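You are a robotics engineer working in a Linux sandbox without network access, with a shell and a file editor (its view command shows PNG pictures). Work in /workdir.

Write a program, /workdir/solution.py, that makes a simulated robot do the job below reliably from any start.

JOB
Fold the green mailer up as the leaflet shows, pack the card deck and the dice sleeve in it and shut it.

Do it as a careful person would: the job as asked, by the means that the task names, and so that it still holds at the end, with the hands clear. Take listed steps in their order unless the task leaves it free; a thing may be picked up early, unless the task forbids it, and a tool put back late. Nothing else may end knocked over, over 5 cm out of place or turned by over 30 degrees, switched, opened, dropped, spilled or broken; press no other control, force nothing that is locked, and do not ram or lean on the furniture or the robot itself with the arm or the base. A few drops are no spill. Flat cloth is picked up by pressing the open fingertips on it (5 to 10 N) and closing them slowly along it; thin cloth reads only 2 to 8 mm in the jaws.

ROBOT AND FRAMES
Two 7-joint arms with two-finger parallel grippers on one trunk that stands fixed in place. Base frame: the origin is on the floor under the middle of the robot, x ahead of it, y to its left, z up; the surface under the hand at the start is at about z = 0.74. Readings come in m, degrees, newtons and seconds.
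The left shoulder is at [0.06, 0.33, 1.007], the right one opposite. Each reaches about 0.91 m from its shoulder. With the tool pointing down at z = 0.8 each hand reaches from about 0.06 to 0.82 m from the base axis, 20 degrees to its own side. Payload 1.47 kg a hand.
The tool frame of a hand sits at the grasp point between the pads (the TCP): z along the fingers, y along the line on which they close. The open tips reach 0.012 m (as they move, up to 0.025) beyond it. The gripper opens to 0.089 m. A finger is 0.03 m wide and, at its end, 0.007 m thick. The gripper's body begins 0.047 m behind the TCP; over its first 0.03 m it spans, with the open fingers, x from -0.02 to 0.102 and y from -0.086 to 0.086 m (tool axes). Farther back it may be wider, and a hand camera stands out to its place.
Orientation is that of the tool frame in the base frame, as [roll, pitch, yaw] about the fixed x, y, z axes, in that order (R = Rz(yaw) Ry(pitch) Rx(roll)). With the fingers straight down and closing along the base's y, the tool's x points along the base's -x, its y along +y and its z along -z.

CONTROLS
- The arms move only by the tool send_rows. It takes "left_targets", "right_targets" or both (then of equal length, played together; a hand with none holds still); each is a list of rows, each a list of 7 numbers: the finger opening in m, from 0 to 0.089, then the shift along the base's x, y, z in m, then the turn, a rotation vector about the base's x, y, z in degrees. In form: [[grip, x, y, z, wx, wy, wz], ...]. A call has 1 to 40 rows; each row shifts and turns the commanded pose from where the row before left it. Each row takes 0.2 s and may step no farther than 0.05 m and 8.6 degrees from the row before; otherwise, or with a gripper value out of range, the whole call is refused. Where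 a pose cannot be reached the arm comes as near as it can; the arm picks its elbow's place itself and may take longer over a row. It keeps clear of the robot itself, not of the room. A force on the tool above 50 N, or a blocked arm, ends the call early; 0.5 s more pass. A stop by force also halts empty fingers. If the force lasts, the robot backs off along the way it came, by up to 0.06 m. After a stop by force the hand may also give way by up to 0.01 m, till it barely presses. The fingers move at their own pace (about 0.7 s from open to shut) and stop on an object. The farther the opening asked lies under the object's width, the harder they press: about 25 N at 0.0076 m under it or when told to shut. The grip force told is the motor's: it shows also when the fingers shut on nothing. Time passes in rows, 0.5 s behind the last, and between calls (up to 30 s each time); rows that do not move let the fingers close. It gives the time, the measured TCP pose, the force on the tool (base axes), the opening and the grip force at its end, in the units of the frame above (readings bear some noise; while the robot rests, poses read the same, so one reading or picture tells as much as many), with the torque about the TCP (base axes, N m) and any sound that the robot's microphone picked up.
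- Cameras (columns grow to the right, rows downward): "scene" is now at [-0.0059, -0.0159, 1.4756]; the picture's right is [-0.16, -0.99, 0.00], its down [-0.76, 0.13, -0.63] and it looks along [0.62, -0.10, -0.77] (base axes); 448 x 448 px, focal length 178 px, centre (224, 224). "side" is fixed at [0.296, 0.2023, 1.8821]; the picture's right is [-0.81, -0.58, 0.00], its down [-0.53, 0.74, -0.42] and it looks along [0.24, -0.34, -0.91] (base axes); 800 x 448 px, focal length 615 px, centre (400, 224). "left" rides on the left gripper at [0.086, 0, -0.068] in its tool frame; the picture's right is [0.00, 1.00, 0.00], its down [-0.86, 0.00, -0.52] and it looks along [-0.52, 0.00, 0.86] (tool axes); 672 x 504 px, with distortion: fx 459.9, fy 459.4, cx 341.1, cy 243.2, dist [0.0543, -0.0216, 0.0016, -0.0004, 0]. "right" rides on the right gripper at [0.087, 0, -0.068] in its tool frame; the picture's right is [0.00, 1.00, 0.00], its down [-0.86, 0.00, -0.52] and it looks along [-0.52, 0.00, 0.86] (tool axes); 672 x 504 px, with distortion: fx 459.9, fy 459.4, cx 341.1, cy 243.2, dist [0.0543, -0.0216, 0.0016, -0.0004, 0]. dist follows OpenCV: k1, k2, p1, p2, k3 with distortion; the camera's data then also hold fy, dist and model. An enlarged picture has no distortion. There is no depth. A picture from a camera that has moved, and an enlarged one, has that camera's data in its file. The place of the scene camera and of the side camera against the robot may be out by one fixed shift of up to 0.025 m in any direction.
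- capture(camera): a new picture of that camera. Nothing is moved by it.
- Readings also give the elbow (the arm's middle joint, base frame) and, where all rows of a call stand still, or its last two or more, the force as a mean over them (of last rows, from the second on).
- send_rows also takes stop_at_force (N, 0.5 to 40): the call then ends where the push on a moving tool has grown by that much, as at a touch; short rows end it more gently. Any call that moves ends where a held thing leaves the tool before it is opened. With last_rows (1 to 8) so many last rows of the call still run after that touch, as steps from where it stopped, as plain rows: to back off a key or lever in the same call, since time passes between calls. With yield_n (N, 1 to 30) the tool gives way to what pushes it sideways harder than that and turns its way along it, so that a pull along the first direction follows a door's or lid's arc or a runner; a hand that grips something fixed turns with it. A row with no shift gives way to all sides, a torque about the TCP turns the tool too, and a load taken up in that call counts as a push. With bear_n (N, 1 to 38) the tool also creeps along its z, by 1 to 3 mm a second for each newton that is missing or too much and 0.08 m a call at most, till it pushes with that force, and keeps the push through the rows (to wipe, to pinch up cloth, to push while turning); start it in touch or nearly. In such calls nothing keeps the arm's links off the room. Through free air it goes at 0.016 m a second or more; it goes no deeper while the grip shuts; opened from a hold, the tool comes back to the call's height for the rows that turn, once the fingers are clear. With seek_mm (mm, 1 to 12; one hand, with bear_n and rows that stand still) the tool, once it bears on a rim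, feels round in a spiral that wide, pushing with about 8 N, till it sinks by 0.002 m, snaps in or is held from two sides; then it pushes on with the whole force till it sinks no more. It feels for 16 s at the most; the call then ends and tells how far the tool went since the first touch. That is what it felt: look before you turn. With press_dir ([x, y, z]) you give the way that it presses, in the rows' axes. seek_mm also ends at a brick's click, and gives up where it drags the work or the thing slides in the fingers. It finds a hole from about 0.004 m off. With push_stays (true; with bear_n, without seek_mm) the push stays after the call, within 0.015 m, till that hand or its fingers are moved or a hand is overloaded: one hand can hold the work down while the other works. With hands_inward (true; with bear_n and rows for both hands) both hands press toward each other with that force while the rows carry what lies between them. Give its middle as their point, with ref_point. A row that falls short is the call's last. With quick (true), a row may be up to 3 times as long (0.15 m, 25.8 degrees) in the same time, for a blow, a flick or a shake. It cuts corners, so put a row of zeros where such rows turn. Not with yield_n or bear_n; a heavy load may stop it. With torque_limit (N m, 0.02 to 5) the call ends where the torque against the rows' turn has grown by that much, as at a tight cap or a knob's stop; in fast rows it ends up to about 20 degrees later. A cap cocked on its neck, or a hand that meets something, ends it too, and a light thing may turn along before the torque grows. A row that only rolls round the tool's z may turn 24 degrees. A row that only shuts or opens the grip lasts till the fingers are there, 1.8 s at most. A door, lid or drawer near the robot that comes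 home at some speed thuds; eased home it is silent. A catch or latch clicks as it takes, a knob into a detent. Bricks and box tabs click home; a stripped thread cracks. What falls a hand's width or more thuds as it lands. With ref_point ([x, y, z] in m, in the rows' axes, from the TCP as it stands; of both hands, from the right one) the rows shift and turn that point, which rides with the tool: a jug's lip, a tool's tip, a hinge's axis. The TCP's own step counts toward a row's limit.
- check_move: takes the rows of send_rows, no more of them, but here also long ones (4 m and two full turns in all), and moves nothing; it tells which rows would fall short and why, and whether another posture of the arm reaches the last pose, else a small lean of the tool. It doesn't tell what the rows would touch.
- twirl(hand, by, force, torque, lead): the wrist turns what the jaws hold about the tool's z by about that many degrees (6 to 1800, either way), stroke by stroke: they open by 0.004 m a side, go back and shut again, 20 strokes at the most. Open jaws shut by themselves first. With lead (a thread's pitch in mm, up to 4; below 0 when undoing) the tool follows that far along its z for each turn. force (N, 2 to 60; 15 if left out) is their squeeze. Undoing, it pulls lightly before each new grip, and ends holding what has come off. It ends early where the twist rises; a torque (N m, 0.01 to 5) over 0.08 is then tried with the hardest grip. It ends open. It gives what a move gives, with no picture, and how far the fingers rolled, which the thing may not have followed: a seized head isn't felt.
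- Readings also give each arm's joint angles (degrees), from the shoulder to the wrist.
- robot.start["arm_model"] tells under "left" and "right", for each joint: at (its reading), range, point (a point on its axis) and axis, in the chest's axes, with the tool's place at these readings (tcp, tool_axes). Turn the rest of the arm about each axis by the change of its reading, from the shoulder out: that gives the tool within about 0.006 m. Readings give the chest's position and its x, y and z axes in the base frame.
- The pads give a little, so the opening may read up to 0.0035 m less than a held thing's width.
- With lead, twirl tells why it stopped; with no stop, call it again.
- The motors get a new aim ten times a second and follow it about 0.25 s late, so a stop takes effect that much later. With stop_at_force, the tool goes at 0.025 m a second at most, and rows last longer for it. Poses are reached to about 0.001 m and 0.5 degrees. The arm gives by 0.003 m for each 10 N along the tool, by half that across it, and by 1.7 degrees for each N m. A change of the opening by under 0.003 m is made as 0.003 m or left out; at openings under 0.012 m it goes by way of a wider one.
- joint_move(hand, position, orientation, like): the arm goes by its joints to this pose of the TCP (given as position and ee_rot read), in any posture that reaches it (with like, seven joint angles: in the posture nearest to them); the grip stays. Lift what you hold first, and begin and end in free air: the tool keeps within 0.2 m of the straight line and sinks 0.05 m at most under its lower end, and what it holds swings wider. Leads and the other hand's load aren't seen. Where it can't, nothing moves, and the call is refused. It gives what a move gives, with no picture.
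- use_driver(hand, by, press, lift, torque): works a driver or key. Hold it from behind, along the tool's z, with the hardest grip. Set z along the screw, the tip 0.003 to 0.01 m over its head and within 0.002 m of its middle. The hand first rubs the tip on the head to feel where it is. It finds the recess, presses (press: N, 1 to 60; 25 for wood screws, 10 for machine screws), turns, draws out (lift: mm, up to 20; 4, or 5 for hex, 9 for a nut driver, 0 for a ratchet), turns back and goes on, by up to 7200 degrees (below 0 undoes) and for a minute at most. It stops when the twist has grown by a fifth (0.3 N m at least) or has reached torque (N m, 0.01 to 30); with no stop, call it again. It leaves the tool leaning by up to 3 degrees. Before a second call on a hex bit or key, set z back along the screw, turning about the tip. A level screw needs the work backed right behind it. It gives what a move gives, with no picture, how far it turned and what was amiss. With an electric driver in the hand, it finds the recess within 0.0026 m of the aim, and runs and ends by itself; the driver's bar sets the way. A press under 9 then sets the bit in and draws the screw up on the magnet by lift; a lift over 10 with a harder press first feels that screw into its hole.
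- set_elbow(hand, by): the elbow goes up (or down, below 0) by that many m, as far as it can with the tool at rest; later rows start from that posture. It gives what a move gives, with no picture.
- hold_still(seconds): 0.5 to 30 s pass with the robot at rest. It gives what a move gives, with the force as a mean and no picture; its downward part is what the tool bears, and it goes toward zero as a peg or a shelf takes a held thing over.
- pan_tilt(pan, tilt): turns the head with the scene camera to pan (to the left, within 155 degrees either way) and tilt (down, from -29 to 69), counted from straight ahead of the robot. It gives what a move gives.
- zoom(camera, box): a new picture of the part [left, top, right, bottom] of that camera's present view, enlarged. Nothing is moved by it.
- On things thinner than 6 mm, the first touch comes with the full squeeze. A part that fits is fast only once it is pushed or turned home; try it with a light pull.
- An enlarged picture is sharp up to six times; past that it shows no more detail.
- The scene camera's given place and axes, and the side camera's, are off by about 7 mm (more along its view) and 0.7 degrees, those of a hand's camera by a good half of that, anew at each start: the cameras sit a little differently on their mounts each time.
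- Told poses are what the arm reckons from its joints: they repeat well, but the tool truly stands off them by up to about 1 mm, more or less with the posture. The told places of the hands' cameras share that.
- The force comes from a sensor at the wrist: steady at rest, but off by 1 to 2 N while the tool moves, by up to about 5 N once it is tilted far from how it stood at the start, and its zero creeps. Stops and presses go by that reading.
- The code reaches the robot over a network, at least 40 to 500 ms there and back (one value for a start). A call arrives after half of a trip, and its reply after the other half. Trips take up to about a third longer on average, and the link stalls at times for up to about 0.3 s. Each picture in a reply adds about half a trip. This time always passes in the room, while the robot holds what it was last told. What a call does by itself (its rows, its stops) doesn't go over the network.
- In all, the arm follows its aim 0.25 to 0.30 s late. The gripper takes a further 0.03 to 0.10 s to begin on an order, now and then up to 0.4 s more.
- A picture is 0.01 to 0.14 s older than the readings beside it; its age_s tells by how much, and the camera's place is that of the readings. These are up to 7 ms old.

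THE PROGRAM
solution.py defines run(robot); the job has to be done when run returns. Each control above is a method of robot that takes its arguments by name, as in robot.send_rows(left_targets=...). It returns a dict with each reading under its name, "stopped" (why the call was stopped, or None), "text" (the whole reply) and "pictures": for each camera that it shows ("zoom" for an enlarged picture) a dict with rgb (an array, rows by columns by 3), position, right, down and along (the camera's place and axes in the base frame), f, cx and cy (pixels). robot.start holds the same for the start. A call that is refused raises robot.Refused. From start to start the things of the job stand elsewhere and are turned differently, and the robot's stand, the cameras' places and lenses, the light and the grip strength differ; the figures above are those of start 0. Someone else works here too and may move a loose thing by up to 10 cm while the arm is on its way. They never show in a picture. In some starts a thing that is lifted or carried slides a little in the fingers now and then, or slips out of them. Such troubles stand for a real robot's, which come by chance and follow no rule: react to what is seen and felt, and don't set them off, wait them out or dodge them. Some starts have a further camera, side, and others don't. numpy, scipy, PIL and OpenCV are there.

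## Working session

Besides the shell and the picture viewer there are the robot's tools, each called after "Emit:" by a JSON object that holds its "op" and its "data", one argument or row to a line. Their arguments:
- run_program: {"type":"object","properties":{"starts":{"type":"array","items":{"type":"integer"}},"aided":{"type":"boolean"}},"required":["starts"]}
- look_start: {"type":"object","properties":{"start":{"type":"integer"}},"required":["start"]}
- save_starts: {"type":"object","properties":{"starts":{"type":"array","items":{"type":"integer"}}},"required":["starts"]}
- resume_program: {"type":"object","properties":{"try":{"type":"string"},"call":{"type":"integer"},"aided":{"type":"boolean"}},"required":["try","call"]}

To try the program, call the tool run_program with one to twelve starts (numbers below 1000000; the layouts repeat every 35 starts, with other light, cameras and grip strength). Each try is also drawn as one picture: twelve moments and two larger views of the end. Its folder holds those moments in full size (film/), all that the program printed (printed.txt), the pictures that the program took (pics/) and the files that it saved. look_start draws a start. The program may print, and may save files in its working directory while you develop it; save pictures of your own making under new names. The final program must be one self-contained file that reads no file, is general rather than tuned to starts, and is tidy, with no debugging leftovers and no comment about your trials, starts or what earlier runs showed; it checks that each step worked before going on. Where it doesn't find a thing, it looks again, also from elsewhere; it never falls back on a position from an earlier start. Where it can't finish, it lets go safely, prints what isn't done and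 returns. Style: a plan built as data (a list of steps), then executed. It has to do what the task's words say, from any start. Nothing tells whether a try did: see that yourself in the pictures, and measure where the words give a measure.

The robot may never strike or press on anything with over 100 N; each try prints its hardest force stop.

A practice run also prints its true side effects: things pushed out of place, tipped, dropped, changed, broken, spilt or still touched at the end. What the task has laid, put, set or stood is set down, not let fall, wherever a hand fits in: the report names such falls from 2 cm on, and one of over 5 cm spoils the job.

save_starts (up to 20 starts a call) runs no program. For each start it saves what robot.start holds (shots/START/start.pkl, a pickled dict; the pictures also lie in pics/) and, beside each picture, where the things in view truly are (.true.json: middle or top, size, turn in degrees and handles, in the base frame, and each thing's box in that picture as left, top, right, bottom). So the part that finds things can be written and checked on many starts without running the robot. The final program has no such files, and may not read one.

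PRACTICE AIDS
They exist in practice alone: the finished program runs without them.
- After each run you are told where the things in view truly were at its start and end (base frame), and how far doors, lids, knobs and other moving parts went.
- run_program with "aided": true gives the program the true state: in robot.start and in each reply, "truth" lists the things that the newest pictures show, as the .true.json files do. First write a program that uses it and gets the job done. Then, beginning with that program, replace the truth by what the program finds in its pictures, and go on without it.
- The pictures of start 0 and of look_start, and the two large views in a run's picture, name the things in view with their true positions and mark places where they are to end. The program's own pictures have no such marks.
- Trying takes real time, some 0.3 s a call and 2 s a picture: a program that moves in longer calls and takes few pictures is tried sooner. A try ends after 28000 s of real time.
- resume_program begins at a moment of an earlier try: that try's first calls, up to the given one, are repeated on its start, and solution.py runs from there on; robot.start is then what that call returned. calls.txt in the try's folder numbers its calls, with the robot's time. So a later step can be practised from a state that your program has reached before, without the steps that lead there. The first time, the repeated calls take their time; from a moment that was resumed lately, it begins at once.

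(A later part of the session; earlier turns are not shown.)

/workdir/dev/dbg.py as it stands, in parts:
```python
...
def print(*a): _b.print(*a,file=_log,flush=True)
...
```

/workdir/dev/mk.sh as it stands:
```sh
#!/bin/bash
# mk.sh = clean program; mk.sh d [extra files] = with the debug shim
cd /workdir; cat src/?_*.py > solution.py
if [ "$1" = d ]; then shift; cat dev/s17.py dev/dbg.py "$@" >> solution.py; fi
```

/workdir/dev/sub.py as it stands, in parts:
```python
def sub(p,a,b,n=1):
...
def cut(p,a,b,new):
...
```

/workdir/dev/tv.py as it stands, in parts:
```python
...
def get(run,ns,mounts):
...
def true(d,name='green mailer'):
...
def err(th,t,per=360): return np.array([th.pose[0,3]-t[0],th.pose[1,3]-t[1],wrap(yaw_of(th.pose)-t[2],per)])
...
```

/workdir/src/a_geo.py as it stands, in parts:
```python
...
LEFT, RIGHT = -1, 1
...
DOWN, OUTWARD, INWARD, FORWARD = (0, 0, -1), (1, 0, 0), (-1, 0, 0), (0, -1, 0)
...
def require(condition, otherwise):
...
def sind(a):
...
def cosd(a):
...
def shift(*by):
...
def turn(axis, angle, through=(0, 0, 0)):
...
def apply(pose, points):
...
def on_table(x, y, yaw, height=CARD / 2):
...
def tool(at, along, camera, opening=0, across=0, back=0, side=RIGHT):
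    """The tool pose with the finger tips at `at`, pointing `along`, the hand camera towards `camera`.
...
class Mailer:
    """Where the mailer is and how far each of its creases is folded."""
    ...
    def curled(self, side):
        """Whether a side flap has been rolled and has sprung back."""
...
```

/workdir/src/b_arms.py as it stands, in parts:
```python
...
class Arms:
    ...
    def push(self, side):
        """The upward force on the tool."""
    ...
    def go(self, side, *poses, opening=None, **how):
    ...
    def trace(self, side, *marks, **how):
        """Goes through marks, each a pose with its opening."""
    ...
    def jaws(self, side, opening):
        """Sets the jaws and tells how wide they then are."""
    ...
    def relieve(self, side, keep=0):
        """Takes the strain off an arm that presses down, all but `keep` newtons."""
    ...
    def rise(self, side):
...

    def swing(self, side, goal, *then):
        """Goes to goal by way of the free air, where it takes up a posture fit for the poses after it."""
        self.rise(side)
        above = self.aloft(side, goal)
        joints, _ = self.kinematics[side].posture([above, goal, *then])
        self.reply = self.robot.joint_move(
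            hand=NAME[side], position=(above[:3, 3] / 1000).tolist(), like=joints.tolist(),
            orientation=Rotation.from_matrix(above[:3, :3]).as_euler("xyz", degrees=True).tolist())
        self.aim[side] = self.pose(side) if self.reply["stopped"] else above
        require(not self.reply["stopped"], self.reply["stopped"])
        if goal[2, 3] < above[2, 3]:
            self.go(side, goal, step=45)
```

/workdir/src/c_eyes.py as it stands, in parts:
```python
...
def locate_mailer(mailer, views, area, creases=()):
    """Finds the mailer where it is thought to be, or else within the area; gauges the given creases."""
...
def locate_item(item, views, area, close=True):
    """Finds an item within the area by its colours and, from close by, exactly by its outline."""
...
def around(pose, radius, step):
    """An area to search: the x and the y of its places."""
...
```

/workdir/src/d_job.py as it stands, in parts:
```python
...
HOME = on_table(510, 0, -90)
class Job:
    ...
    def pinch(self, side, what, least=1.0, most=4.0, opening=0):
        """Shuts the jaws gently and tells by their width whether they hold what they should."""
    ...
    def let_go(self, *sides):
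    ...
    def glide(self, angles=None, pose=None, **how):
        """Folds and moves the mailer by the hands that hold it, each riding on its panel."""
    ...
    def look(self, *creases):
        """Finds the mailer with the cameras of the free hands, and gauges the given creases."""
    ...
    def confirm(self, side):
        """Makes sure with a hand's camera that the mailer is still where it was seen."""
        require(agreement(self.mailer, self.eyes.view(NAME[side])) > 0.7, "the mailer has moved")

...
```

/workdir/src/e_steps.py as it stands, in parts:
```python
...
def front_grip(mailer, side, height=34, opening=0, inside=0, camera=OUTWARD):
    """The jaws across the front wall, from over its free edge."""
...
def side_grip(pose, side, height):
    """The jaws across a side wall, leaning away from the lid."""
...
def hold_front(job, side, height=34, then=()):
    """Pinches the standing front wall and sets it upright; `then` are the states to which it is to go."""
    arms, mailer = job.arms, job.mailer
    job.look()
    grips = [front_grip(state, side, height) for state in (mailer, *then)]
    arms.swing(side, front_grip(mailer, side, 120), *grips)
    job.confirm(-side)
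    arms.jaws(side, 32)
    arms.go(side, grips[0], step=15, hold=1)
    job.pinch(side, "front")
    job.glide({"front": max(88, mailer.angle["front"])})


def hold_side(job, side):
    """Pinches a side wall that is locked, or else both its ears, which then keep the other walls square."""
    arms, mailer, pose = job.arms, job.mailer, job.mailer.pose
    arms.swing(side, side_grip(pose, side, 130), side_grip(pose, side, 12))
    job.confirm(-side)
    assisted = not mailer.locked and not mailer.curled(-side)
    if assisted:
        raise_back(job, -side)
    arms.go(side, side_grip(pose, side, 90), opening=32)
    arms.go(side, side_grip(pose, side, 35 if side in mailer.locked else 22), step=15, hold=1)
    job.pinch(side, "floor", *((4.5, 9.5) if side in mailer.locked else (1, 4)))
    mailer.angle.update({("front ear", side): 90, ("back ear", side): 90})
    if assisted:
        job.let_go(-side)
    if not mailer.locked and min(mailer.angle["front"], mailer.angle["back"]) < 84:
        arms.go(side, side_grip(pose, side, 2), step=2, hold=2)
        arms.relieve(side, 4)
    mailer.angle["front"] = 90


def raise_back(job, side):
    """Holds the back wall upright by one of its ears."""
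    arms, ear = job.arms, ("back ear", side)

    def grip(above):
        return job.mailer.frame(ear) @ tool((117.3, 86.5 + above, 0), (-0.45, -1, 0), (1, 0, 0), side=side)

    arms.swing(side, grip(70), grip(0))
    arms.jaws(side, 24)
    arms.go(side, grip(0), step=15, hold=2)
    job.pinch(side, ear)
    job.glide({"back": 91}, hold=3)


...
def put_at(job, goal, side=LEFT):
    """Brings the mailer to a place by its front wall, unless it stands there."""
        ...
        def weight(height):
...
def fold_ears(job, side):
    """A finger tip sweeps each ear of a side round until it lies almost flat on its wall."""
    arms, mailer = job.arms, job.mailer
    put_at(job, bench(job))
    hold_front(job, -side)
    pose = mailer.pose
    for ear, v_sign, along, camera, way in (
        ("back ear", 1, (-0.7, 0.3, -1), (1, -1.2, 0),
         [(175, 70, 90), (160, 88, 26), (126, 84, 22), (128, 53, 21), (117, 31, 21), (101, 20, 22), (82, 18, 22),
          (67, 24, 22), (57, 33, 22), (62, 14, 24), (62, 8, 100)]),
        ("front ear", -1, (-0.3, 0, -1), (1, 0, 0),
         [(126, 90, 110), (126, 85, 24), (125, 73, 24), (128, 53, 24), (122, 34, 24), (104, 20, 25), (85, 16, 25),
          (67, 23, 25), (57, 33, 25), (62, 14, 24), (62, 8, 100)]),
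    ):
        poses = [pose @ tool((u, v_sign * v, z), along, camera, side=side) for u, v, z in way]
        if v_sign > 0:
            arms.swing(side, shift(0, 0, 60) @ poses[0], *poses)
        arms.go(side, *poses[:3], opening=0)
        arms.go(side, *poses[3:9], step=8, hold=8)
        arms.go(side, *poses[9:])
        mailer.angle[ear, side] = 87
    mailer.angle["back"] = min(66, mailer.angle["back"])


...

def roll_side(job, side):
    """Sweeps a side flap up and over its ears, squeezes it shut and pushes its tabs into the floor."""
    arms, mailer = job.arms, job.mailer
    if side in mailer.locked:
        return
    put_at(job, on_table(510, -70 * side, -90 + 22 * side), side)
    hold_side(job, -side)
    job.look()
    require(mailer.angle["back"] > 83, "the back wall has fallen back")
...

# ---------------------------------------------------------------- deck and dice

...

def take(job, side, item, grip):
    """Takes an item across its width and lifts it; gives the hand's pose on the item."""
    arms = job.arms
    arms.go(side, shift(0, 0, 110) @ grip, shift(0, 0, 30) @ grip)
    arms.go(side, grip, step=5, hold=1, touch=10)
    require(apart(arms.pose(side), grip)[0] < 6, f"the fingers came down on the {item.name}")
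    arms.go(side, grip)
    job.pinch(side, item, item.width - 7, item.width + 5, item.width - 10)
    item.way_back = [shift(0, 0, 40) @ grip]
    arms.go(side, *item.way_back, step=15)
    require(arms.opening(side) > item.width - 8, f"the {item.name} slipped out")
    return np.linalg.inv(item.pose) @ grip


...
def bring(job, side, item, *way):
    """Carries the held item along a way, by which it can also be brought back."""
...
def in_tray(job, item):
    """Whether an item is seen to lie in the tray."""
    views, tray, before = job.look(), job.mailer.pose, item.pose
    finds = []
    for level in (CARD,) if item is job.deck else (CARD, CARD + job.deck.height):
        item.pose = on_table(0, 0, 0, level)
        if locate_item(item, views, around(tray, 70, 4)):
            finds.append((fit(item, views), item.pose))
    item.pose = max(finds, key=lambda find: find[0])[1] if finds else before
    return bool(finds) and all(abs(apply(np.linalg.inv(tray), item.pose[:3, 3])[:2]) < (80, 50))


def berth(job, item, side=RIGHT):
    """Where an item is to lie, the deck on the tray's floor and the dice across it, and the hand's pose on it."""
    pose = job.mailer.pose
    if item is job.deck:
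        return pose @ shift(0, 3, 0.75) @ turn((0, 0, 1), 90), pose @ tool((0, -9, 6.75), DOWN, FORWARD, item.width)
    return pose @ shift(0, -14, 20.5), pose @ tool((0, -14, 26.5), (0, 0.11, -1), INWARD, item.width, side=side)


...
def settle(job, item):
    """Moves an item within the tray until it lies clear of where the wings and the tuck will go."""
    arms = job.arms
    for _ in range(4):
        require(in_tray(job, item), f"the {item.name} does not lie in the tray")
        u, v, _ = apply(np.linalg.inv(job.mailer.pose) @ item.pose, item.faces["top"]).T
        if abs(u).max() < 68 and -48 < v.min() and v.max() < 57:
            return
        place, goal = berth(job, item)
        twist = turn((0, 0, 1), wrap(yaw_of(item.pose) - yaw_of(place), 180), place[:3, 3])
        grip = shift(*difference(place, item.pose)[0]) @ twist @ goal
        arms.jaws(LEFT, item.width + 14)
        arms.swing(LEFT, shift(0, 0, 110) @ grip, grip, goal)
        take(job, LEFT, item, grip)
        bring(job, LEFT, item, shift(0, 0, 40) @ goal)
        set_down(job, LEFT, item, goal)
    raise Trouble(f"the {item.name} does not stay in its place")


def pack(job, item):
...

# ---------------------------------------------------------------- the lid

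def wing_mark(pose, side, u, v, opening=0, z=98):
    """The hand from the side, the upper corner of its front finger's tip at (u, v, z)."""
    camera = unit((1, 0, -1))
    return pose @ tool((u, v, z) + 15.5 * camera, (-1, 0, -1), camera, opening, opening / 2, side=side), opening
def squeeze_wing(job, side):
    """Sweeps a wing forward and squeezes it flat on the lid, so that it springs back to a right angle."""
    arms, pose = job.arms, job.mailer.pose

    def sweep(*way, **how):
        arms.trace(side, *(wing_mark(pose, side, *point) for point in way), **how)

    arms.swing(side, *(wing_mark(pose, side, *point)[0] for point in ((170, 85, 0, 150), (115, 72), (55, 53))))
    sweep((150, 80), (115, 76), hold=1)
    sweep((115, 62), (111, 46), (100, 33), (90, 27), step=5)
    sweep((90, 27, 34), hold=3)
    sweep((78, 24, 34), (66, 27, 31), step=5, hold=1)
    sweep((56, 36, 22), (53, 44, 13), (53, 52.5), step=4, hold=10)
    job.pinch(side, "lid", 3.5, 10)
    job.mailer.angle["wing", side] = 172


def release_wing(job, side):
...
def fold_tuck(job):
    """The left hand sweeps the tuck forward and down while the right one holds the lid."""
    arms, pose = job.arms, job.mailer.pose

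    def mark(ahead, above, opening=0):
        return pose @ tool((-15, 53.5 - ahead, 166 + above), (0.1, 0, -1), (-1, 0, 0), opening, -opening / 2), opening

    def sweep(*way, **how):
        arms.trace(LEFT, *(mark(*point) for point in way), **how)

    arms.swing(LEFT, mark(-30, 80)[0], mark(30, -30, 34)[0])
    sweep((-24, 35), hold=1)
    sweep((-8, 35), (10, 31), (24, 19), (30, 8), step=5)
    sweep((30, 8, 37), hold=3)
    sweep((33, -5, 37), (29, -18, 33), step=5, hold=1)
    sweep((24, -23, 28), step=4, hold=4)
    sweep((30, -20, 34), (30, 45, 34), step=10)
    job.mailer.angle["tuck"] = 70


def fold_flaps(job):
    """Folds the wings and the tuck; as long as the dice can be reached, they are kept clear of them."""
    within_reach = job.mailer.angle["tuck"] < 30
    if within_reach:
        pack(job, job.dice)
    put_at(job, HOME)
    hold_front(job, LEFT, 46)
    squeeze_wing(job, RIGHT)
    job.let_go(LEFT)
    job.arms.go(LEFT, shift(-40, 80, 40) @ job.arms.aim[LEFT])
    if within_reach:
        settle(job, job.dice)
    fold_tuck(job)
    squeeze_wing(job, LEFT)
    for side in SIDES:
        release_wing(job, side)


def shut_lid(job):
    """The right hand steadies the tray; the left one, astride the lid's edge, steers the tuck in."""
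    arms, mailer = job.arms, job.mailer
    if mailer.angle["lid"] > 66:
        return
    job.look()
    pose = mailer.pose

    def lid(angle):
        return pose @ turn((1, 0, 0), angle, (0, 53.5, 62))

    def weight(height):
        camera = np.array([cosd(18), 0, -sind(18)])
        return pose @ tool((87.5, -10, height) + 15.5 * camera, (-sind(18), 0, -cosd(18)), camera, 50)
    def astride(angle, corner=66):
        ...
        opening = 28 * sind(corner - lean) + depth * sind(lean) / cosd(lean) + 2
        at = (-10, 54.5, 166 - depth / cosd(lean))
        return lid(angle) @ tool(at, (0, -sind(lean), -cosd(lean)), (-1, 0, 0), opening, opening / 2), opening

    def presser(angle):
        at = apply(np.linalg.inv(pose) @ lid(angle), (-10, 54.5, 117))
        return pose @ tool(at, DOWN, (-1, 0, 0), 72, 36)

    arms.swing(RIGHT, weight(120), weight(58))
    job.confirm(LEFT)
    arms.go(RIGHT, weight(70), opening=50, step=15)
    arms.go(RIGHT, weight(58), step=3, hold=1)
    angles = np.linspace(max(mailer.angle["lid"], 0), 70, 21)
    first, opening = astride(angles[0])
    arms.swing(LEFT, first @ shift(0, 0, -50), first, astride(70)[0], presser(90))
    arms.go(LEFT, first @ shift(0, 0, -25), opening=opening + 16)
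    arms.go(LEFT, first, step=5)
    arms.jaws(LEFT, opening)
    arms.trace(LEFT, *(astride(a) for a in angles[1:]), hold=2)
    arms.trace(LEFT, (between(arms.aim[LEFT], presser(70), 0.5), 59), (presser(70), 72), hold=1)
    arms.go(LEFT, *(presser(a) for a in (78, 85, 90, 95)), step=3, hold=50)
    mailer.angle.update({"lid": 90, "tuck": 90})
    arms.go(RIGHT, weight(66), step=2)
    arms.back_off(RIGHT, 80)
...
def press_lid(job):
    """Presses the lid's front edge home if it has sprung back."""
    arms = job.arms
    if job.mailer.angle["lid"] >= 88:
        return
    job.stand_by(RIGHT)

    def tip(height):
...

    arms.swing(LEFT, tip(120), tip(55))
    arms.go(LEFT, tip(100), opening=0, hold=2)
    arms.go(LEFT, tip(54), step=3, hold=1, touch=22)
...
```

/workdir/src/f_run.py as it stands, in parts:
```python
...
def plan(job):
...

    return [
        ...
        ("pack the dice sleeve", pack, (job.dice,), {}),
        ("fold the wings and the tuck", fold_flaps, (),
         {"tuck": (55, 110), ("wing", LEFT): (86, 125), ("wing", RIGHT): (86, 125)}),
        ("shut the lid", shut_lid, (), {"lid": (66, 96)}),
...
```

```bash
cd /workdir && cat dev/tv.py dev/sub.py dev/replay.py; dev/last.sh 052 'STEP 1[345]|look.*tu|slipped|Could' 12
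```

```text
"test helpers for the vision"
import sys,glob,pickle,time,cv2,numpy as np,vw
from solution import *
import solution as S
np.set_printoptions(precision=2,suppress=True,linewidth=200)
TR={'front wall':'front','back wall':'back','lid':'lid','tuck flap':'tuck'}
for x in SIDES: TR.update({NAME[x]+' '+k:(v,x) for k,v in{'front ear':'front ear','back ear':'back ear','outer wall':'outer','wall top':'ridge','inner wall':'inner','lid wing':'wing'}.items()})
def get(run,ns,mounts):
    D=[vw.load(run,n) for n in ns]; V=[View(d['cam'],d['pic'],mounts) for d in D]
    for v,d in zip(V,D):
        p=d['pic']; v.img=cv2.undistort(p['rgb'],v.lens,np.array(p['dist'],float)) if p.get('dist') is not None else p['rgb']
    return D,V
def true(d,name='green mailer'):
    t=d['things'][name]; return t['centre'][0]*1000,t['centre'][1]*1000,t['yaw']+90*(name=='card deck')
def err(th,t,per=360): return np.array([th.pose[0,3]-t[0],th.pose[1,3]-t[1],wrap(yaw_of(th.pose)-t[2],per)])
def draw(th,v,k=2,allp=False):
    im=cv2.resize((255*(v.img/255)**.8).astype(np.uint8),None,fx=k,fy=k,interpolation=cv2.INTER_CUBIC); px,n=rims(th,v); f,nn,pl,_=match_outline(th,v,4)
    P=lambda p:tuple(np.int32(np.clip((p+.5)*k-.5,-9999,9999)*16))
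    if allp:
        for p in px: cv2.circle(im,P(p),12,(0,200,255),-1,cv2.LINE_AA,4)
    e=pl-np.sum(px[f]*nn,1)
    for p,a,d in zip(px[f],nn,e): cv2.circle(im,P(p),14,(255,255,0),-1,cv2.LINE_AA,4); cv2.line(im,P(p),P(p+a*d*8),(255,0,0),1,cv2.LINE_AA,4)
    return im
def sub(p,a,b,n=1):
    p='/workdir/'+({'a':'src/a_geo.py','b':'src/b_arms.py','c':'src/c_eyes.py','d':'src/d_job.py','e':'src/e_steps.py','f':'src/f_run.py'}.get(p,p))
    s=open(p).read(); assert a in s,a; open(p,'w').write(s.replace(a,b,n))
def cut(p,a,b,new):
    "replace from a up to (not including) b"
    p='/workdir/'+({'a':'src/a_geo.py','b':'src/b_arms.py','c':'src/c_eyes.py','d':'src/d_job.py','e':'src/e_steps.py','f':'src/f_run.py'}.get(p,p))
    s=open(p).read(); i=s.index(a); j=s.index(b,i) if b else len(s); open(p,'w').write(s[:i]+new+s[j:])
"smoke test of the vision on recorded views"
from tv import *
E_=lambda s:[("front ear",s),("back ear",s)]
for ns,cr in (([2,3],[]),([33],['front']),([34,35],['back']),([37,38],E_(1)),([40],E_(-1)),([45,46],[('outer',1)]),([60,61],['tuck',('wing',1),('wing',-1)]),([63,64],['lid']),([65,66],['lid'])):
    D,V=get('042_start3',ns,{}); V[0].mounts.update(D[0]['mounts']); m=Mailer(D[0]['pose'],D[0]['angle']); m.locked={s for s in SIDES if m.angle['ridge',s]}; t0=time.time()
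    for k in range(2): r=locate_mailer(m,V,around(m.pose,130,10),cr)
    m.pose=shift(60,-70,0)@m.pose@turn((0,0,1),20); r2=locate_mailer(m,V,around(m.pose,130,10),cr)
    print(ns,r,r2,err(m,true(D[0])),[(round(m.angle[c]),D[-1]['known'][c]) for c in cr],round(time.time()-t0))
== 052_start0
STEP 13 fold_flaps call=449
 look v68 q=0.96 err=1.4,0.1,-0.0 fr=91/90 ba=88/90 tu=0/3 wL=100/99 wR=102/104
Could not fold the wings and the tuck: a crease stands at 0 degrees
 look v70 q=0.98 err=1.5,-0.3,-0.1 fr=91/90 ba=88/90 tu=0/3 wL=98/99 wR=102/104
STEP 13 fold_flaps call=508
 look v76 q=0.98 err=0.6,0.0,-0.8 fr=91/91 ba=89/90 tu=68/70 wL=112/102 wR=102/104
STEP 14 shut_lid call=579
STEP 15 press_lid call=605
== 052_start12
STEP 13 fold_flaps call=447
 look v67 q=0.98 err=-0.3,-0.3,0.3 fr=90/90 ba=89/90 tu=6/6 wL=98/99 wR=102/104
Could not fold the wings and the tuck: a crease stands at 6 degrees
 look v69 q=1.00 err=-0.7,-0.2,0.2 fr=90/90 ba=89/90 tu=6/6 wL=98/99 wR=102/104
STEP 13 fold_flaps call=506
Could not fold the wings and the tuck: the left hand shut to 0.0 mm and missed its hold
 look v73 q=0.98 err=-0.7,-0.5,0.7 fr=91/90 ba=88/90 tu=52/53 wL=98/99 wR=102/104
STEP 13 fold_flaps call=563
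Could not fold the wings and the tuck: the mailer has moved
 look v76 q=0.92 err=-0.8,0.4,0.6 fr=90/90 ba=88/89 tu=52/53 wL=98/99 wR=102/104
STEP 13 fold_flaps call=575
Could not fold the wings and the tuck: the mailer has moved
== 052_start13
STEP 13 fold_flaps call=432
 look v66 q=0.99 err=-0.4,-0.3,0.1 fr=90/90 ba=89/90 tu=70/72 wL=98/99 wR=102/104
STEP 14 shut_lid call=503
STEP 15 press_lid call=530
== 052_start14
STEP 13 fold_flaps call=447
 look v65 q=0.97 err=-0.2,0.5,-0.3 fr=90/90 ba=88/90 tu=68/70 wL=98/99 wR=102/104
STEP 14 shut_lid call=501
STEP 15 press_lid call=528
== 052_start15
Could not pack the card deck: the card deck slipped out
Could not pack the dice sleeve: the dice sleeve slipped out
STEP 13 fold_flaps call=505
 look v80 q=0.97 err=-0.4,0.5,-0.2 fr=90/90 ba=89/90 tu=24/25 wL=100/100 wR=102/104
Could not fold the wings and the tuck: a crease stands at 24 degrees
 look v82 q=0.96 err=-0.6,0.4,-0.2 fr=90/90 ba=89/90 tu=24/25 wL=100/100 wR=102/104
STEP 13 fold_flaps call=564
 look v86 q=0.99 err=-1.1,0.4,-0.9 fr=90/90 ba=89/90 tu=74/74 wL=102/103 wR=102/104
STEP 14 shut_lid call=617
STEP 15 press_lid call=644
== 052_start16
Could not roll in the left side wall: the tabs did not click into their slots
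Could not roll in the left side wall: the tabs did not click into their slots
Could not roll in the left side wall: the tabs did not click into their slots
Could not roll in the left side wall: the tabs did not click into their slots
== 052_start2
STEP 13 fold_flaps call=455
 look v69 q=0.97 err=-0.3,0.3,-0.2 fr=91/91 ba=88/90 tu=6/8 wL=98/100 wR=102/104
Could not fold the wings and the tuck: a crease stands at 6 degrees
 look v71 q=0.98 err=-0.2,0.1,-0.1 fr=91/91 ba=88/90 tu=6/8 wL=98/100 wR=102/104
STEP 13 fold_flaps call=514
 look v75 q=0.99 err=-0.5,1.1,-0.3 fr=91/90 ba=88/90 tu=70/73 wL=100/103 wR=102/104
STEP 14 shut_lid call=567
STEP 15 press_lid call=594
== 052_start4
 look v67 q=0.99 err=0.8,0.6,-0.4 fr=90/90 ba=89/90 tu=2/2 wL=98/99 wR=102/104
Could not fold the wings and the tuck: a crease stands at 2 degrees
 look v69 q=0.98 err=1.0,0.4,-0.5 fr=90/90 ba=89/90 tu=2/2 wL=98/99 wR=102/104
STEP 13 fold_flaps call=517
 look v75 q=0.97 err=0.7,0.5,-0.1 fr=91/90 ba=89/90 tu=6/6 wL=102/102 wR=102/104
Could not fold the wings and the tuck: a crease stands at 6 degrees
 look v77 q=0.97 err=0.6,0.4,0.0 fr=91/90 ba=89/90 tu=6/6 wL=102/102 wR=102/104
STEP 13 fold_flaps call=594
Could not fold the wings and the tuck: the dice sleeve slipped out
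 look v79 q=0.98 err=0.7,0.6,0.6 fr=91/90 ba=89/90 tu=6/6 wL=94/93 wR=102/104
STEP 13 fold_flaps call=615
Could not fold the wings and the tuck: the fingers came down on the dice sleeve
```

```bash
cd /workdir && dev/mk.sh && cat > /tmp/t1.py <<'E'
from tv import *
for run,ns in (('052_start0',[67,68]),('052_start0',[75,76]),('052_start12',[66,67]),('052_start12',[72,73]),('052_start13',[65,66]),('052_start14',[64,65]),('052_start15',[79,80]),('052_start15',[85,86]),('052_start2',[74,75]),('052_start4',[74,75])):
    D,V=get(run,ns,{}); V[0].mounts.update(D[0]['mounts'])
    k=[i for i,d in enumerate(D) if d['cam']=='left'][0]
    m=Mailer(D[0]['pose'],D[0]['angle']); m.locked={1,-1}
    r=locate_mailer(m,V[k:k+1],around(m.pose,130,10),['tuck'])
    print(run,r,err(m,true(D[0])),m.angle['tuck'],D[-1]['known']['tuck'])
E
dev/py /tmp/t1.py
```

```text
052_start0 True [ 1.24  0.23 -0.04] 2 2.9
052_start0 True [ 0.47  0.46 -0.77] 66 70.5
052_start12 True [-0.52 -0.39  0.26] 24 5.7
052_start12 True [-1.1  -0.3   0.59] 52 53.1
052_start13 True [-0.67 -0.29  0.05] 70 71.5
052_start14 True [-0.37  1.1  -0.34] 68 70.1
052_start15 True [-0.22  0.16 -0.04] 26 24.7
052_start15 True [-1.04  0.2  -0.75] 74 73.6
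052_start2 True [-1.    1.29 -0.54] 70 72.9
052_start4 True [ 0.62  0.69 -0.03] 6 6.2
```

```bash
cd /workdir && cat > /tmp/ed.py <<'E'
from sub import *
sub('b','''    def swing(self, side, goal, *then):
        """Goes to goal by way of the free air, where it takes up a posture fit for the poses after it."""
        self.rise(side)
''','''    def swing(self, side, goal, *then, opening=None):
        """Goes to goal by way of the free air, where it sets its jaws and takes a posture fit for the poses after."""
        self.rise(side)
        if opening is not None and opening != self.grip[side]:
            self.jaws(side, opening)
''')
sub('e','''    arms.swing(side, front_grip(mailer, side, 120), *grips)
    job.confirm(-side)
    arms.jaws(side, 32)
''','''    arms.swing(side, front_grip(mailer, side, 120), *grips, opening=32)
    job.confirm(-side)
''')
sub('e','arms.swing(side, side_grip(pose, side, 130), side_grip(pose, side, 12))','arms.swing(side, side_grip(pose, side, 130), side_grip(pose, side, 12), opening=32)')
sub('e','arms.go(side, side_grip(pose, side, 90), opening=32)','arms.go(side, side_grip(pose, side, 90))')
sub('e','''    arms.swing(side, grip(70), grip(0))
    arms.jaws(side, 24)
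''','''    arms.swing(side, grip(70), grip(0), opening=24)
''')
sub('e','''arms.swing(side, shift(0, 0, 60) @ poses[0], *poses)
        arms.go(side, *poses[:3], opening=0)''','''arms.swing(side, shift(0, 0, 60) @ poses[0], *poses, opening=0)
        arms.go(side, *poses[:3])''')
cut('e','def roll_side(job, side):','# ---------------------------------------------------------------- deck and dice','''def wall_mark(pose, side, u, z, lean=0, opening=0, across=0):
    """The hand over a side of the mailer, the tip of its inner finger at (u, z)."""
    along = (-sind(lean), 0.14, -cosd(lean))
    return pose @ tool((u, 0, z), along, FORWARD, opening, opening / 2 + across, side=side), opening


def curl_flap(job, side, sweep):
    """Tips the mailer to get under a flat side flap, lifts it, and bends it over close to its ridge."""
    pose = job.mailer.pose
    job.glide(pose=pose @ turn((0, 1, 0), -8 * side, (-91 * side, 0, 0)))
    sweep((240, 10, 45), (205, 10, 45), step=15)
    sweep((198, 27, 45), step=8)
    job.glide(pose=pose)
    sweep((180, 50, 45), (155, 66, 42), (125, 74, 38), (100, 73, 36), step=8)
    bends = ((20, 32), (45, 26), (65, 18), (80, 10))
    sweep(*((90.5 - 14 * sind(bend), 62.5 + 14 * cosd(bend), lean, 0, 7) for bend, lean in bends), step=3)
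    sweep((78, 64, 10, 0, -7), (77, 56, 10, 0, -7), step=3, hold=2)
    sweep((73, 66, 8, 0, -7), (62, 72), step=4)
    sweep(*((62, 72, 0, opening) for opening in range(13, 64, 5)), hold=2)
    sweep((60, 65, 10, 62), (55, 62, 8, 52), step=5, hold=2)


def gather_flap(job, side, sweep):
    """Gets the jaws round a side flap, whether flat or sprung back, and closes them in on its two walls."""
    if job.mailer.curled(side):
        height = np.clip(62 * sind(job.mailer.angle["outer", side]) + 14, 42, 68)
        sweep((190, 110, 45, 44), (160, height, 45, 44), step=15)
        sweep((104, height, 45, 44), (94, 67, 45, 44), (82, 68, 36, 44), (71, 66, 26, 44), (60, 63, 15, 44), step=5)
    else:
        curl_flap(job, side, sweep)
    for point in ((51, 60, 6, 44), (50, 55, 5, 44), (52, 42, 3, 40.5), (61, 31, 1, 31), (70, 25, 0, 22)):
        sweep(point, step=5, hold=2)
        require(job.arms.push(side) < 13, "the side flap is in the fingers' way")


def seat_tabs(job, side, sweep):
    """Squeezes a side's two walls together and pushes them down until both tabs have clicked."""
    arms, pose = job.arms, job.mailer.pose
    sweep((75, 26, 0, 17), (79, 31, 0, 13), (82, 35, 0, 8), step=2, hold=2)
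    sweep((88, 37), hold=3)
    job.pinch(side, "floor", 4.5, 12)
    for height in (22, 17, 13, 9, 5):
        if arms.clicks < 2 and arms.push(side) < 36:
            sweep((88, height), step=2, hold=1)
    arms.relieve(side)
    arms.jaws(side, 20)
    del job.holds[side]
    sweep((78, 90, 0, 20))
    for v in (0, 20, -20):
        for height in (90, 68, 62, 59, 56, 53, 50, 68):
            if arms.clicks < 2:
                mark = wall_mark(pose @ shift(0, v, 0), side, 88, height)
                arms.trace(side, mark, step=15 if height > 65 else 3, hold=1)
    sweep((88, 110, 0, arms.grip[side]))
    arms.go(side, shift(0, -side * 90, 60) @ arms.aim[side])


def roll_side(job, side):
    """Rolls a side flap up and over its ears and locks it in the floor, while the other hand holds the far side."""
    arms, mailer = job.arms, job.mailer
    if side in mailer.locked:
        return
    put_at(job, on_table(510, -70 * side, -90 + 22 * side), side)
    hold_side(job, -side)
    job.look()
    require(mailer.angle["back"] > 83, "the back wall has fallen back")
    pose, standing = mailer.pose, mailer.angle["outer", side] > 82

    def sweep(*way, **how):
        arms.trace(side, *(wall_mark(pose, side, *point) for point in way), **how)

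    way = ((245, 130, 45), (240, 8, 45), (100, 73, 36), (50, 60), (88, 18))
    arms.swing(side, *(wall_mark(pose, side, *point)[0] for point in way), opening=0)
    if standing:
        sweep((72, 110, 0, 32), (72, 35, 0, 32), step=15)
    else:
        arms.clicks = 0
        gather_flap(job, side, sweep)
    seat_tabs(job, side, sweep)
    require(arms.clicks or standing, "the tabs did not click into their slots")
    mailer.locked.add(side)
    mailer.angle.update({(panel, side): 90 for panel in ("outer", "ridge", "inner", "front ear", "back ear")})


''')
sub('e','def take(job, side, item, grip):','def take(job, side, item, grip, lift=40):')
sub('e','item.way_back = [shift(0, 0, 40) @ grip]','item.way_back = [shift(0, 0, lift) @ grip]')
cut('e','''    finds = []
    for level''','def berth(','''    item.pose = berth(job, item)[0]
    if not locate_item(item, views, around(tray, 70, 4)):
        item.pose = before
        return False
    return all(abs(apply(np.linalg.inv(tray), item.pose[:3, 3])[:2]) < (80, 50))


''')
sub('e','''        arms.jaws(LEFT, item.width + 14)
        arms.swing(LEFT, shift(0, 0, 110) @ grip, grip, goal)
        take(job, LEFT, item, grip)
        bring(job, LEFT, item, shift(0, 0, 40) @ goal)
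''','''        arms.swing(LEFT, shift(0, 0, 110) @ grip, grip, goal, opening=item.width + 14)
        take(job, LEFT, item, grip, lift=10)
        bring(job, LEFT, item, shift(0, 0, 10) @ goal)
''')
sub('e','''    arms.swing(side, *(wing_mark(pose, side, *point)[0] for point in ((170, 85, 0, 150), (115, 72), (55, 53))))
''','''    way = ((170, 85, 0, 150), (115, 72), (55, 53))
    arms.swing(side, *(wing_mark(pose, side, *point)[0] for point in way), opening=0)
''')
sub('e','arms.swing(LEFT, mark(-30, 80)[0], mark(30, -30, 34)[0])','arms.swing(LEFT, mark(-30, 80)[0], mark(30, -30, 34)[0], opening=0)')
cut('e','def fold_flaps(job):','def shut_lid(job):','''def fold_flaps(job):
    """Folds the right wing and holds the lid by it; then the tuck, and last the left wing, which would block it."""
    mailer = job.mailer

    def unfolded(flap):
        return mailer.angle[flap] < FLAPS[flap][0]

    if not any(map(unfolded, FLAPS)):
        return
    dice_within_reach = mailer.angle["tuck"] < 30 and mailer.angle["wing", LEFT] < 30
    if dice_within_reach:
        pack(job, job.dice)
    put_at(job, HOME)
    hold_front(job, LEFT, 46)
    squeeze_wing(job, RIGHT)
    job.let_go(LEFT)
    job.arms.go(LEFT, shift(-40, 80, 40) @ job.arms.aim[LEFT])
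    job.look()
    if dice_within_reach:
        settle(job, job.dice)
    for _ in range(3):
        if unfolded("tuck"):
            fold_tuck(job)
            job.look("tuck")
    if unfolded(("wing", LEFT)):
        squeeze_wing(job, LEFT)
    for side in sorted(job.holds):
        release_wing(job, side)


''')
sub('e','''# ---------------------------------------------------------------- the lid
''','''# ---------------------------------------------------------------- the lid

FLAPS = {"tuck": (55, 110), ("wing", LEFT): (86, 125), ("wing", RIGHT): (86, 125)}

''')
sub('f','''fold_flaps, (),
         {"tuck": (55, 110), ("wing", LEFT): (86, 125), ("wing", RIGHT): (86, 125)}),''','fold_flaps, (), FLAPS),')
sub('e','''    arms.swing(RIGHT, weight(120), weight(58))
    job.confirm(LEFT)
    arms.go(RIGHT, weight(70), opening=50, step=15)''','''    arms.swing(RIGHT, weight(120), weight(58), opening=50)
    job.confirm(LEFT)
    arms.go(RIGHT, weight(70), step=15)''')
sub('e','''astride(70)[0], presser(90))
    arms.go(LEFT, first @ shift(0, 0, -25), opening=opening + 16)''','''astride(70)[0], presser(90), opening=opening + 16)
    arms.go(LEFT, first @ shift(0, 0, -25))''')
sub('e','''    arms.swing(LEFT, tip(120), tip(55))
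    arms.go(LEFT, tip(100), opening=0, hold=2)''','''    arms.swing(LEFT, tip(120), tip(55), opening=0)
    arms.go(LEFT, tip(100))''')
sub('d','> 0.7, "the mailer has moved"','> 0.6, "the mailer has moved"')
E
dev/py /tmp/ed.py; cat dev/dry.py | head -80
```

```text
"dry run of solution.py (debug build): kinematics + clearance. usage: dry.py edge bx,by,yaw deckx,y,yaw dicex,y,yaw"
import sys,pickle,numpy as np,os,cv2,re
os.chdir('/tmp'); sys.path[:0]=['/workdir','/workdir/dev']
import solution as S, geo
from scipy.spatial import cKDTree
S.print=lambda *a: print(*a) if '!!' in str(a) or 'not ' in str(a).lower() else None
st=pickle.load(open('/workdir/shots/17/start.pkl','rb')); a=sys.argv[1:]+['330','474,-71,-90','562,214,132','578,-350,0'][len(sys.argv)-1:]
EDGE=float(a[0]); PAN=os.environ.get('PAN')
class Fake:
    Refused=ZeroDivisionError; edge=EDGE; box=eval(a[1]); items=[eval(a[2]),eval(a[3])]
    def __init__(s):
        s.start=st; s.r=dict(st); s.k={h:S.Kinematics(st,h) for h in S.SIDES}; s.q={h:np.radians(st[S.NAME[h]+'_joint angles']) for h in s.k}; s.bad={}; s.g={h:89 for h in s.k}
        s.T={h:s.k[h].forward(s.q[h][None])[0][0] for h in s.k}; s.W={}; s.r['text']='click click'; s.r['pictures']={c:dict(rgb=np.zeros((2,2,3),np.uint8)) for c in('left','right','scene')}; s.drags=0
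    def fake(s,job):
        if sys._getframe(2).f_code.co_name=='drag_to_edge':
            s.drags+=1
            if s.drags==2: job.mailer.pose=S.on_table(EDGE+76,0,-90)
    def set(s,h,T,it):
        q,_=s.k[h].solve(T,s.q[h][None],it); F,P,_=s.k[h].forward(q); q=q[0]; e=np.linalg.norm((F[0]-T)[:3,3]); s.q[h]=q; n=S.NAME[h]; c=n[0]
        s.r[n+'_position']=list(T[:3,3]/1000); s.r[n+'_ee_rot']=list(S.Rotation.from_matrix(T[:3,:3]).as_euler('xyz',degrees=True)); s.T[h]=T; s.r[n+'_force']=[0,0,12]
        Q=np.degrees(q); m=np.minimum(Q-np.degrees(s.k[h].limits[:,0]),np.degrees(s.k[h].limits[:,1])-Q)
        if e>2: s.note(c+':IKERR',-e)
        if m.min()<5: s.note(f'{c}:J{m.argmin()+1}lim',m.min())
        if Q[3]<32: s.note(c+':J4straight',Q[3])
        p,lab=geo.samples(s.g[h]); w=S.apply(T,p); P=P[0]; arm=np.vstack([np.linspace(P[3],P[4],8),np.linspace(P[4],P[6],3)]); s.W[h]=(w,lab,arm)
        t=np.hypot(np.maximum(EDGE-w[:,0],0),np.maximum(w[:,2]-740,0)); t=np.where(t==0,-np.minimum(w[:,0]-EDGE,740-w[:,2]),t); t[np.char.startswith(lab,'pad')]+=12; t[np.char.startswith(lab,'bak')]+=8
        if t.min()<4: s.note(f'{c}:{lab[t.argmin()]}/table',t.min())
        t=np.where((w[:,2]<970)&(abs(w[:,1])<330),EDGE+455+(w[:,2]-740)*.3-w[:,0],1e3)
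        if t.min()<10: s.note(f'{c}:{lab[t.argmin()]}/leaflet',t.min())
        d=np.hypot(arm[:,0],arm[:,1]).min()-95
        if d<10: s.note(c+':arm/trunk',d)
        m=S._J[0].mailer
        if PAN and m.pose is not None and w[:,2].min()<1000 and 'glide' not in s.at:
            for pn,V in m.faces.items():
                poly=V[:,:2]; q=S.apply(np.linalg.inv(m.frame(pn)),w); lo=poly.min(0)-6; hi=poly.max(0)+6; k=(abs(q[:,2])<6)&(q[:,0]>lo[0])&(q[:,0]<hi[0])&(q[:,1]>lo[1])&(q[:,1]<hi[1])
                if not k.any(): continue
                d=geo.polydist(q[k],poly)
                for part in set(lab[k][d<2.4]):
                    if part[:3] not in('pad','bak'): s.note(f'{c}:{part[:3]}/{S._k(pn)}',d[lab[k]==part].min())
        if len(s.W)==2:
            A,B=s.W[-1],s.W[1]
            if np.linalg.norm((s.T[-1]-s.T[1])[:3,3])<450:
                d,i=cKDTree(A[0][::3]).query(B[0][::3],distance_upper_bound=30)
                if d.min()<20: s.note(f"hands:{A[1][::3][i[d.argmin()]]}/{B[1][::3][d.argmin()]}",d.min())
            d=np.linalg.norm(A[2][:,None]-B[2],axis=-1).min()-110
            if d<15: s.note('arms',d)
    def note(s,k,v): s.bad[k]=min(v,s.bad.get(k,1e9))
    def flush(s):
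        if s.bad: print(s.at,' '.join(f'{k}={v:.0f}' for k,v in s.bad.items()))
        s.bad={}; return dict(s.r)
    def joint_move(s,hand,position,orientation,like=None):
        h=-1 if hand=='left' else 1; s.q[h]=np.radians(like); s.at=S._where()
        s.set(h,S.pose_of(S.Rotation.from_euler('xyz',orientation,degrees=True).as_matrix(),np.array(position)*1000),10); return s.flush()
    def send_rows(s,**k):
        s.at=S._where(); R={h:k[S.NAME[h]+'_targets'] for h in s.k if S.NAME[h]+'_targets' in k}
        for i in range(len(next(iter(R.values())))):
            for h in R:
                r=R[h][i]; T=s.T[h]; s.g[h]=r[0]*1000; assert 0<=r[0]<=.089 and np.linalg.norm(r[1:4])<=.05 and np.linalg.norm(r[4:])<=8.6
                if any(r[1:]): s.set(h,S.pose_of(S.Rotation.from_rotvec(r[4:],degrees=True).as_matrix()@T[:3,:3],T[:3,3]+np.array(r[1:4])*1000),5)
                g=s.g[h]; s.r[S.NAME[h]+'_opening']=(g+10 if g in(49,16) else g if g>5 else 6.5 if re.search('squeeze_wing|pinch<roll_side',s.at) or 'hold_side' in s.at and S._J[0].mailer.locked else 2)/1000
        return s.flush()
    def __getattr__(s,n): return lambda **k: dict(s.r)
S.run(Fake())
```

```bash
cd /workdir && sed -i 's/pinch<roll_side/pinch.*<seat_tabs/' dev/dry.py && dev/mk.sh && dev/py dev/replay.py && dev/mk.sh d && time python3 dev/dry.py 330 500,0,-90 520,300,20 520,-300,20
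```

```text
[2, 3] True True [-1.12 -0.66  0.37] [] 4
[33] True True [-0.32  1.77 -0.03] [(80, 79.6)] 1
[34, 35] True True [ 0.45  0.46 -0.11] [(77, 75.8)] 3
[37, 38] True True [0.61 0.81 0.22] [(94, 91.3), (84, 83.8)] 3
[40] True True [0.3  0.14 0.5 ] [(90, 90.1), (88, 84.2)] 2
[45, 46] True True [0.8  0.59 0.05] [(90, 89.6)] 4
[60, 61] True True [0.6  0.39 0.35] [(82, 83.2), (102, 103.6), (98, 98.9)] 4
[63, 64] True True [-0.04  0.47 -0.05] [(90, 91.1)] 3
[65, 66] True True [ 0.59  0.13 -0.05] [(83, 83.8)] 3
real	0m4.690s
user	0m4.759s
sys	0m0.032s
```

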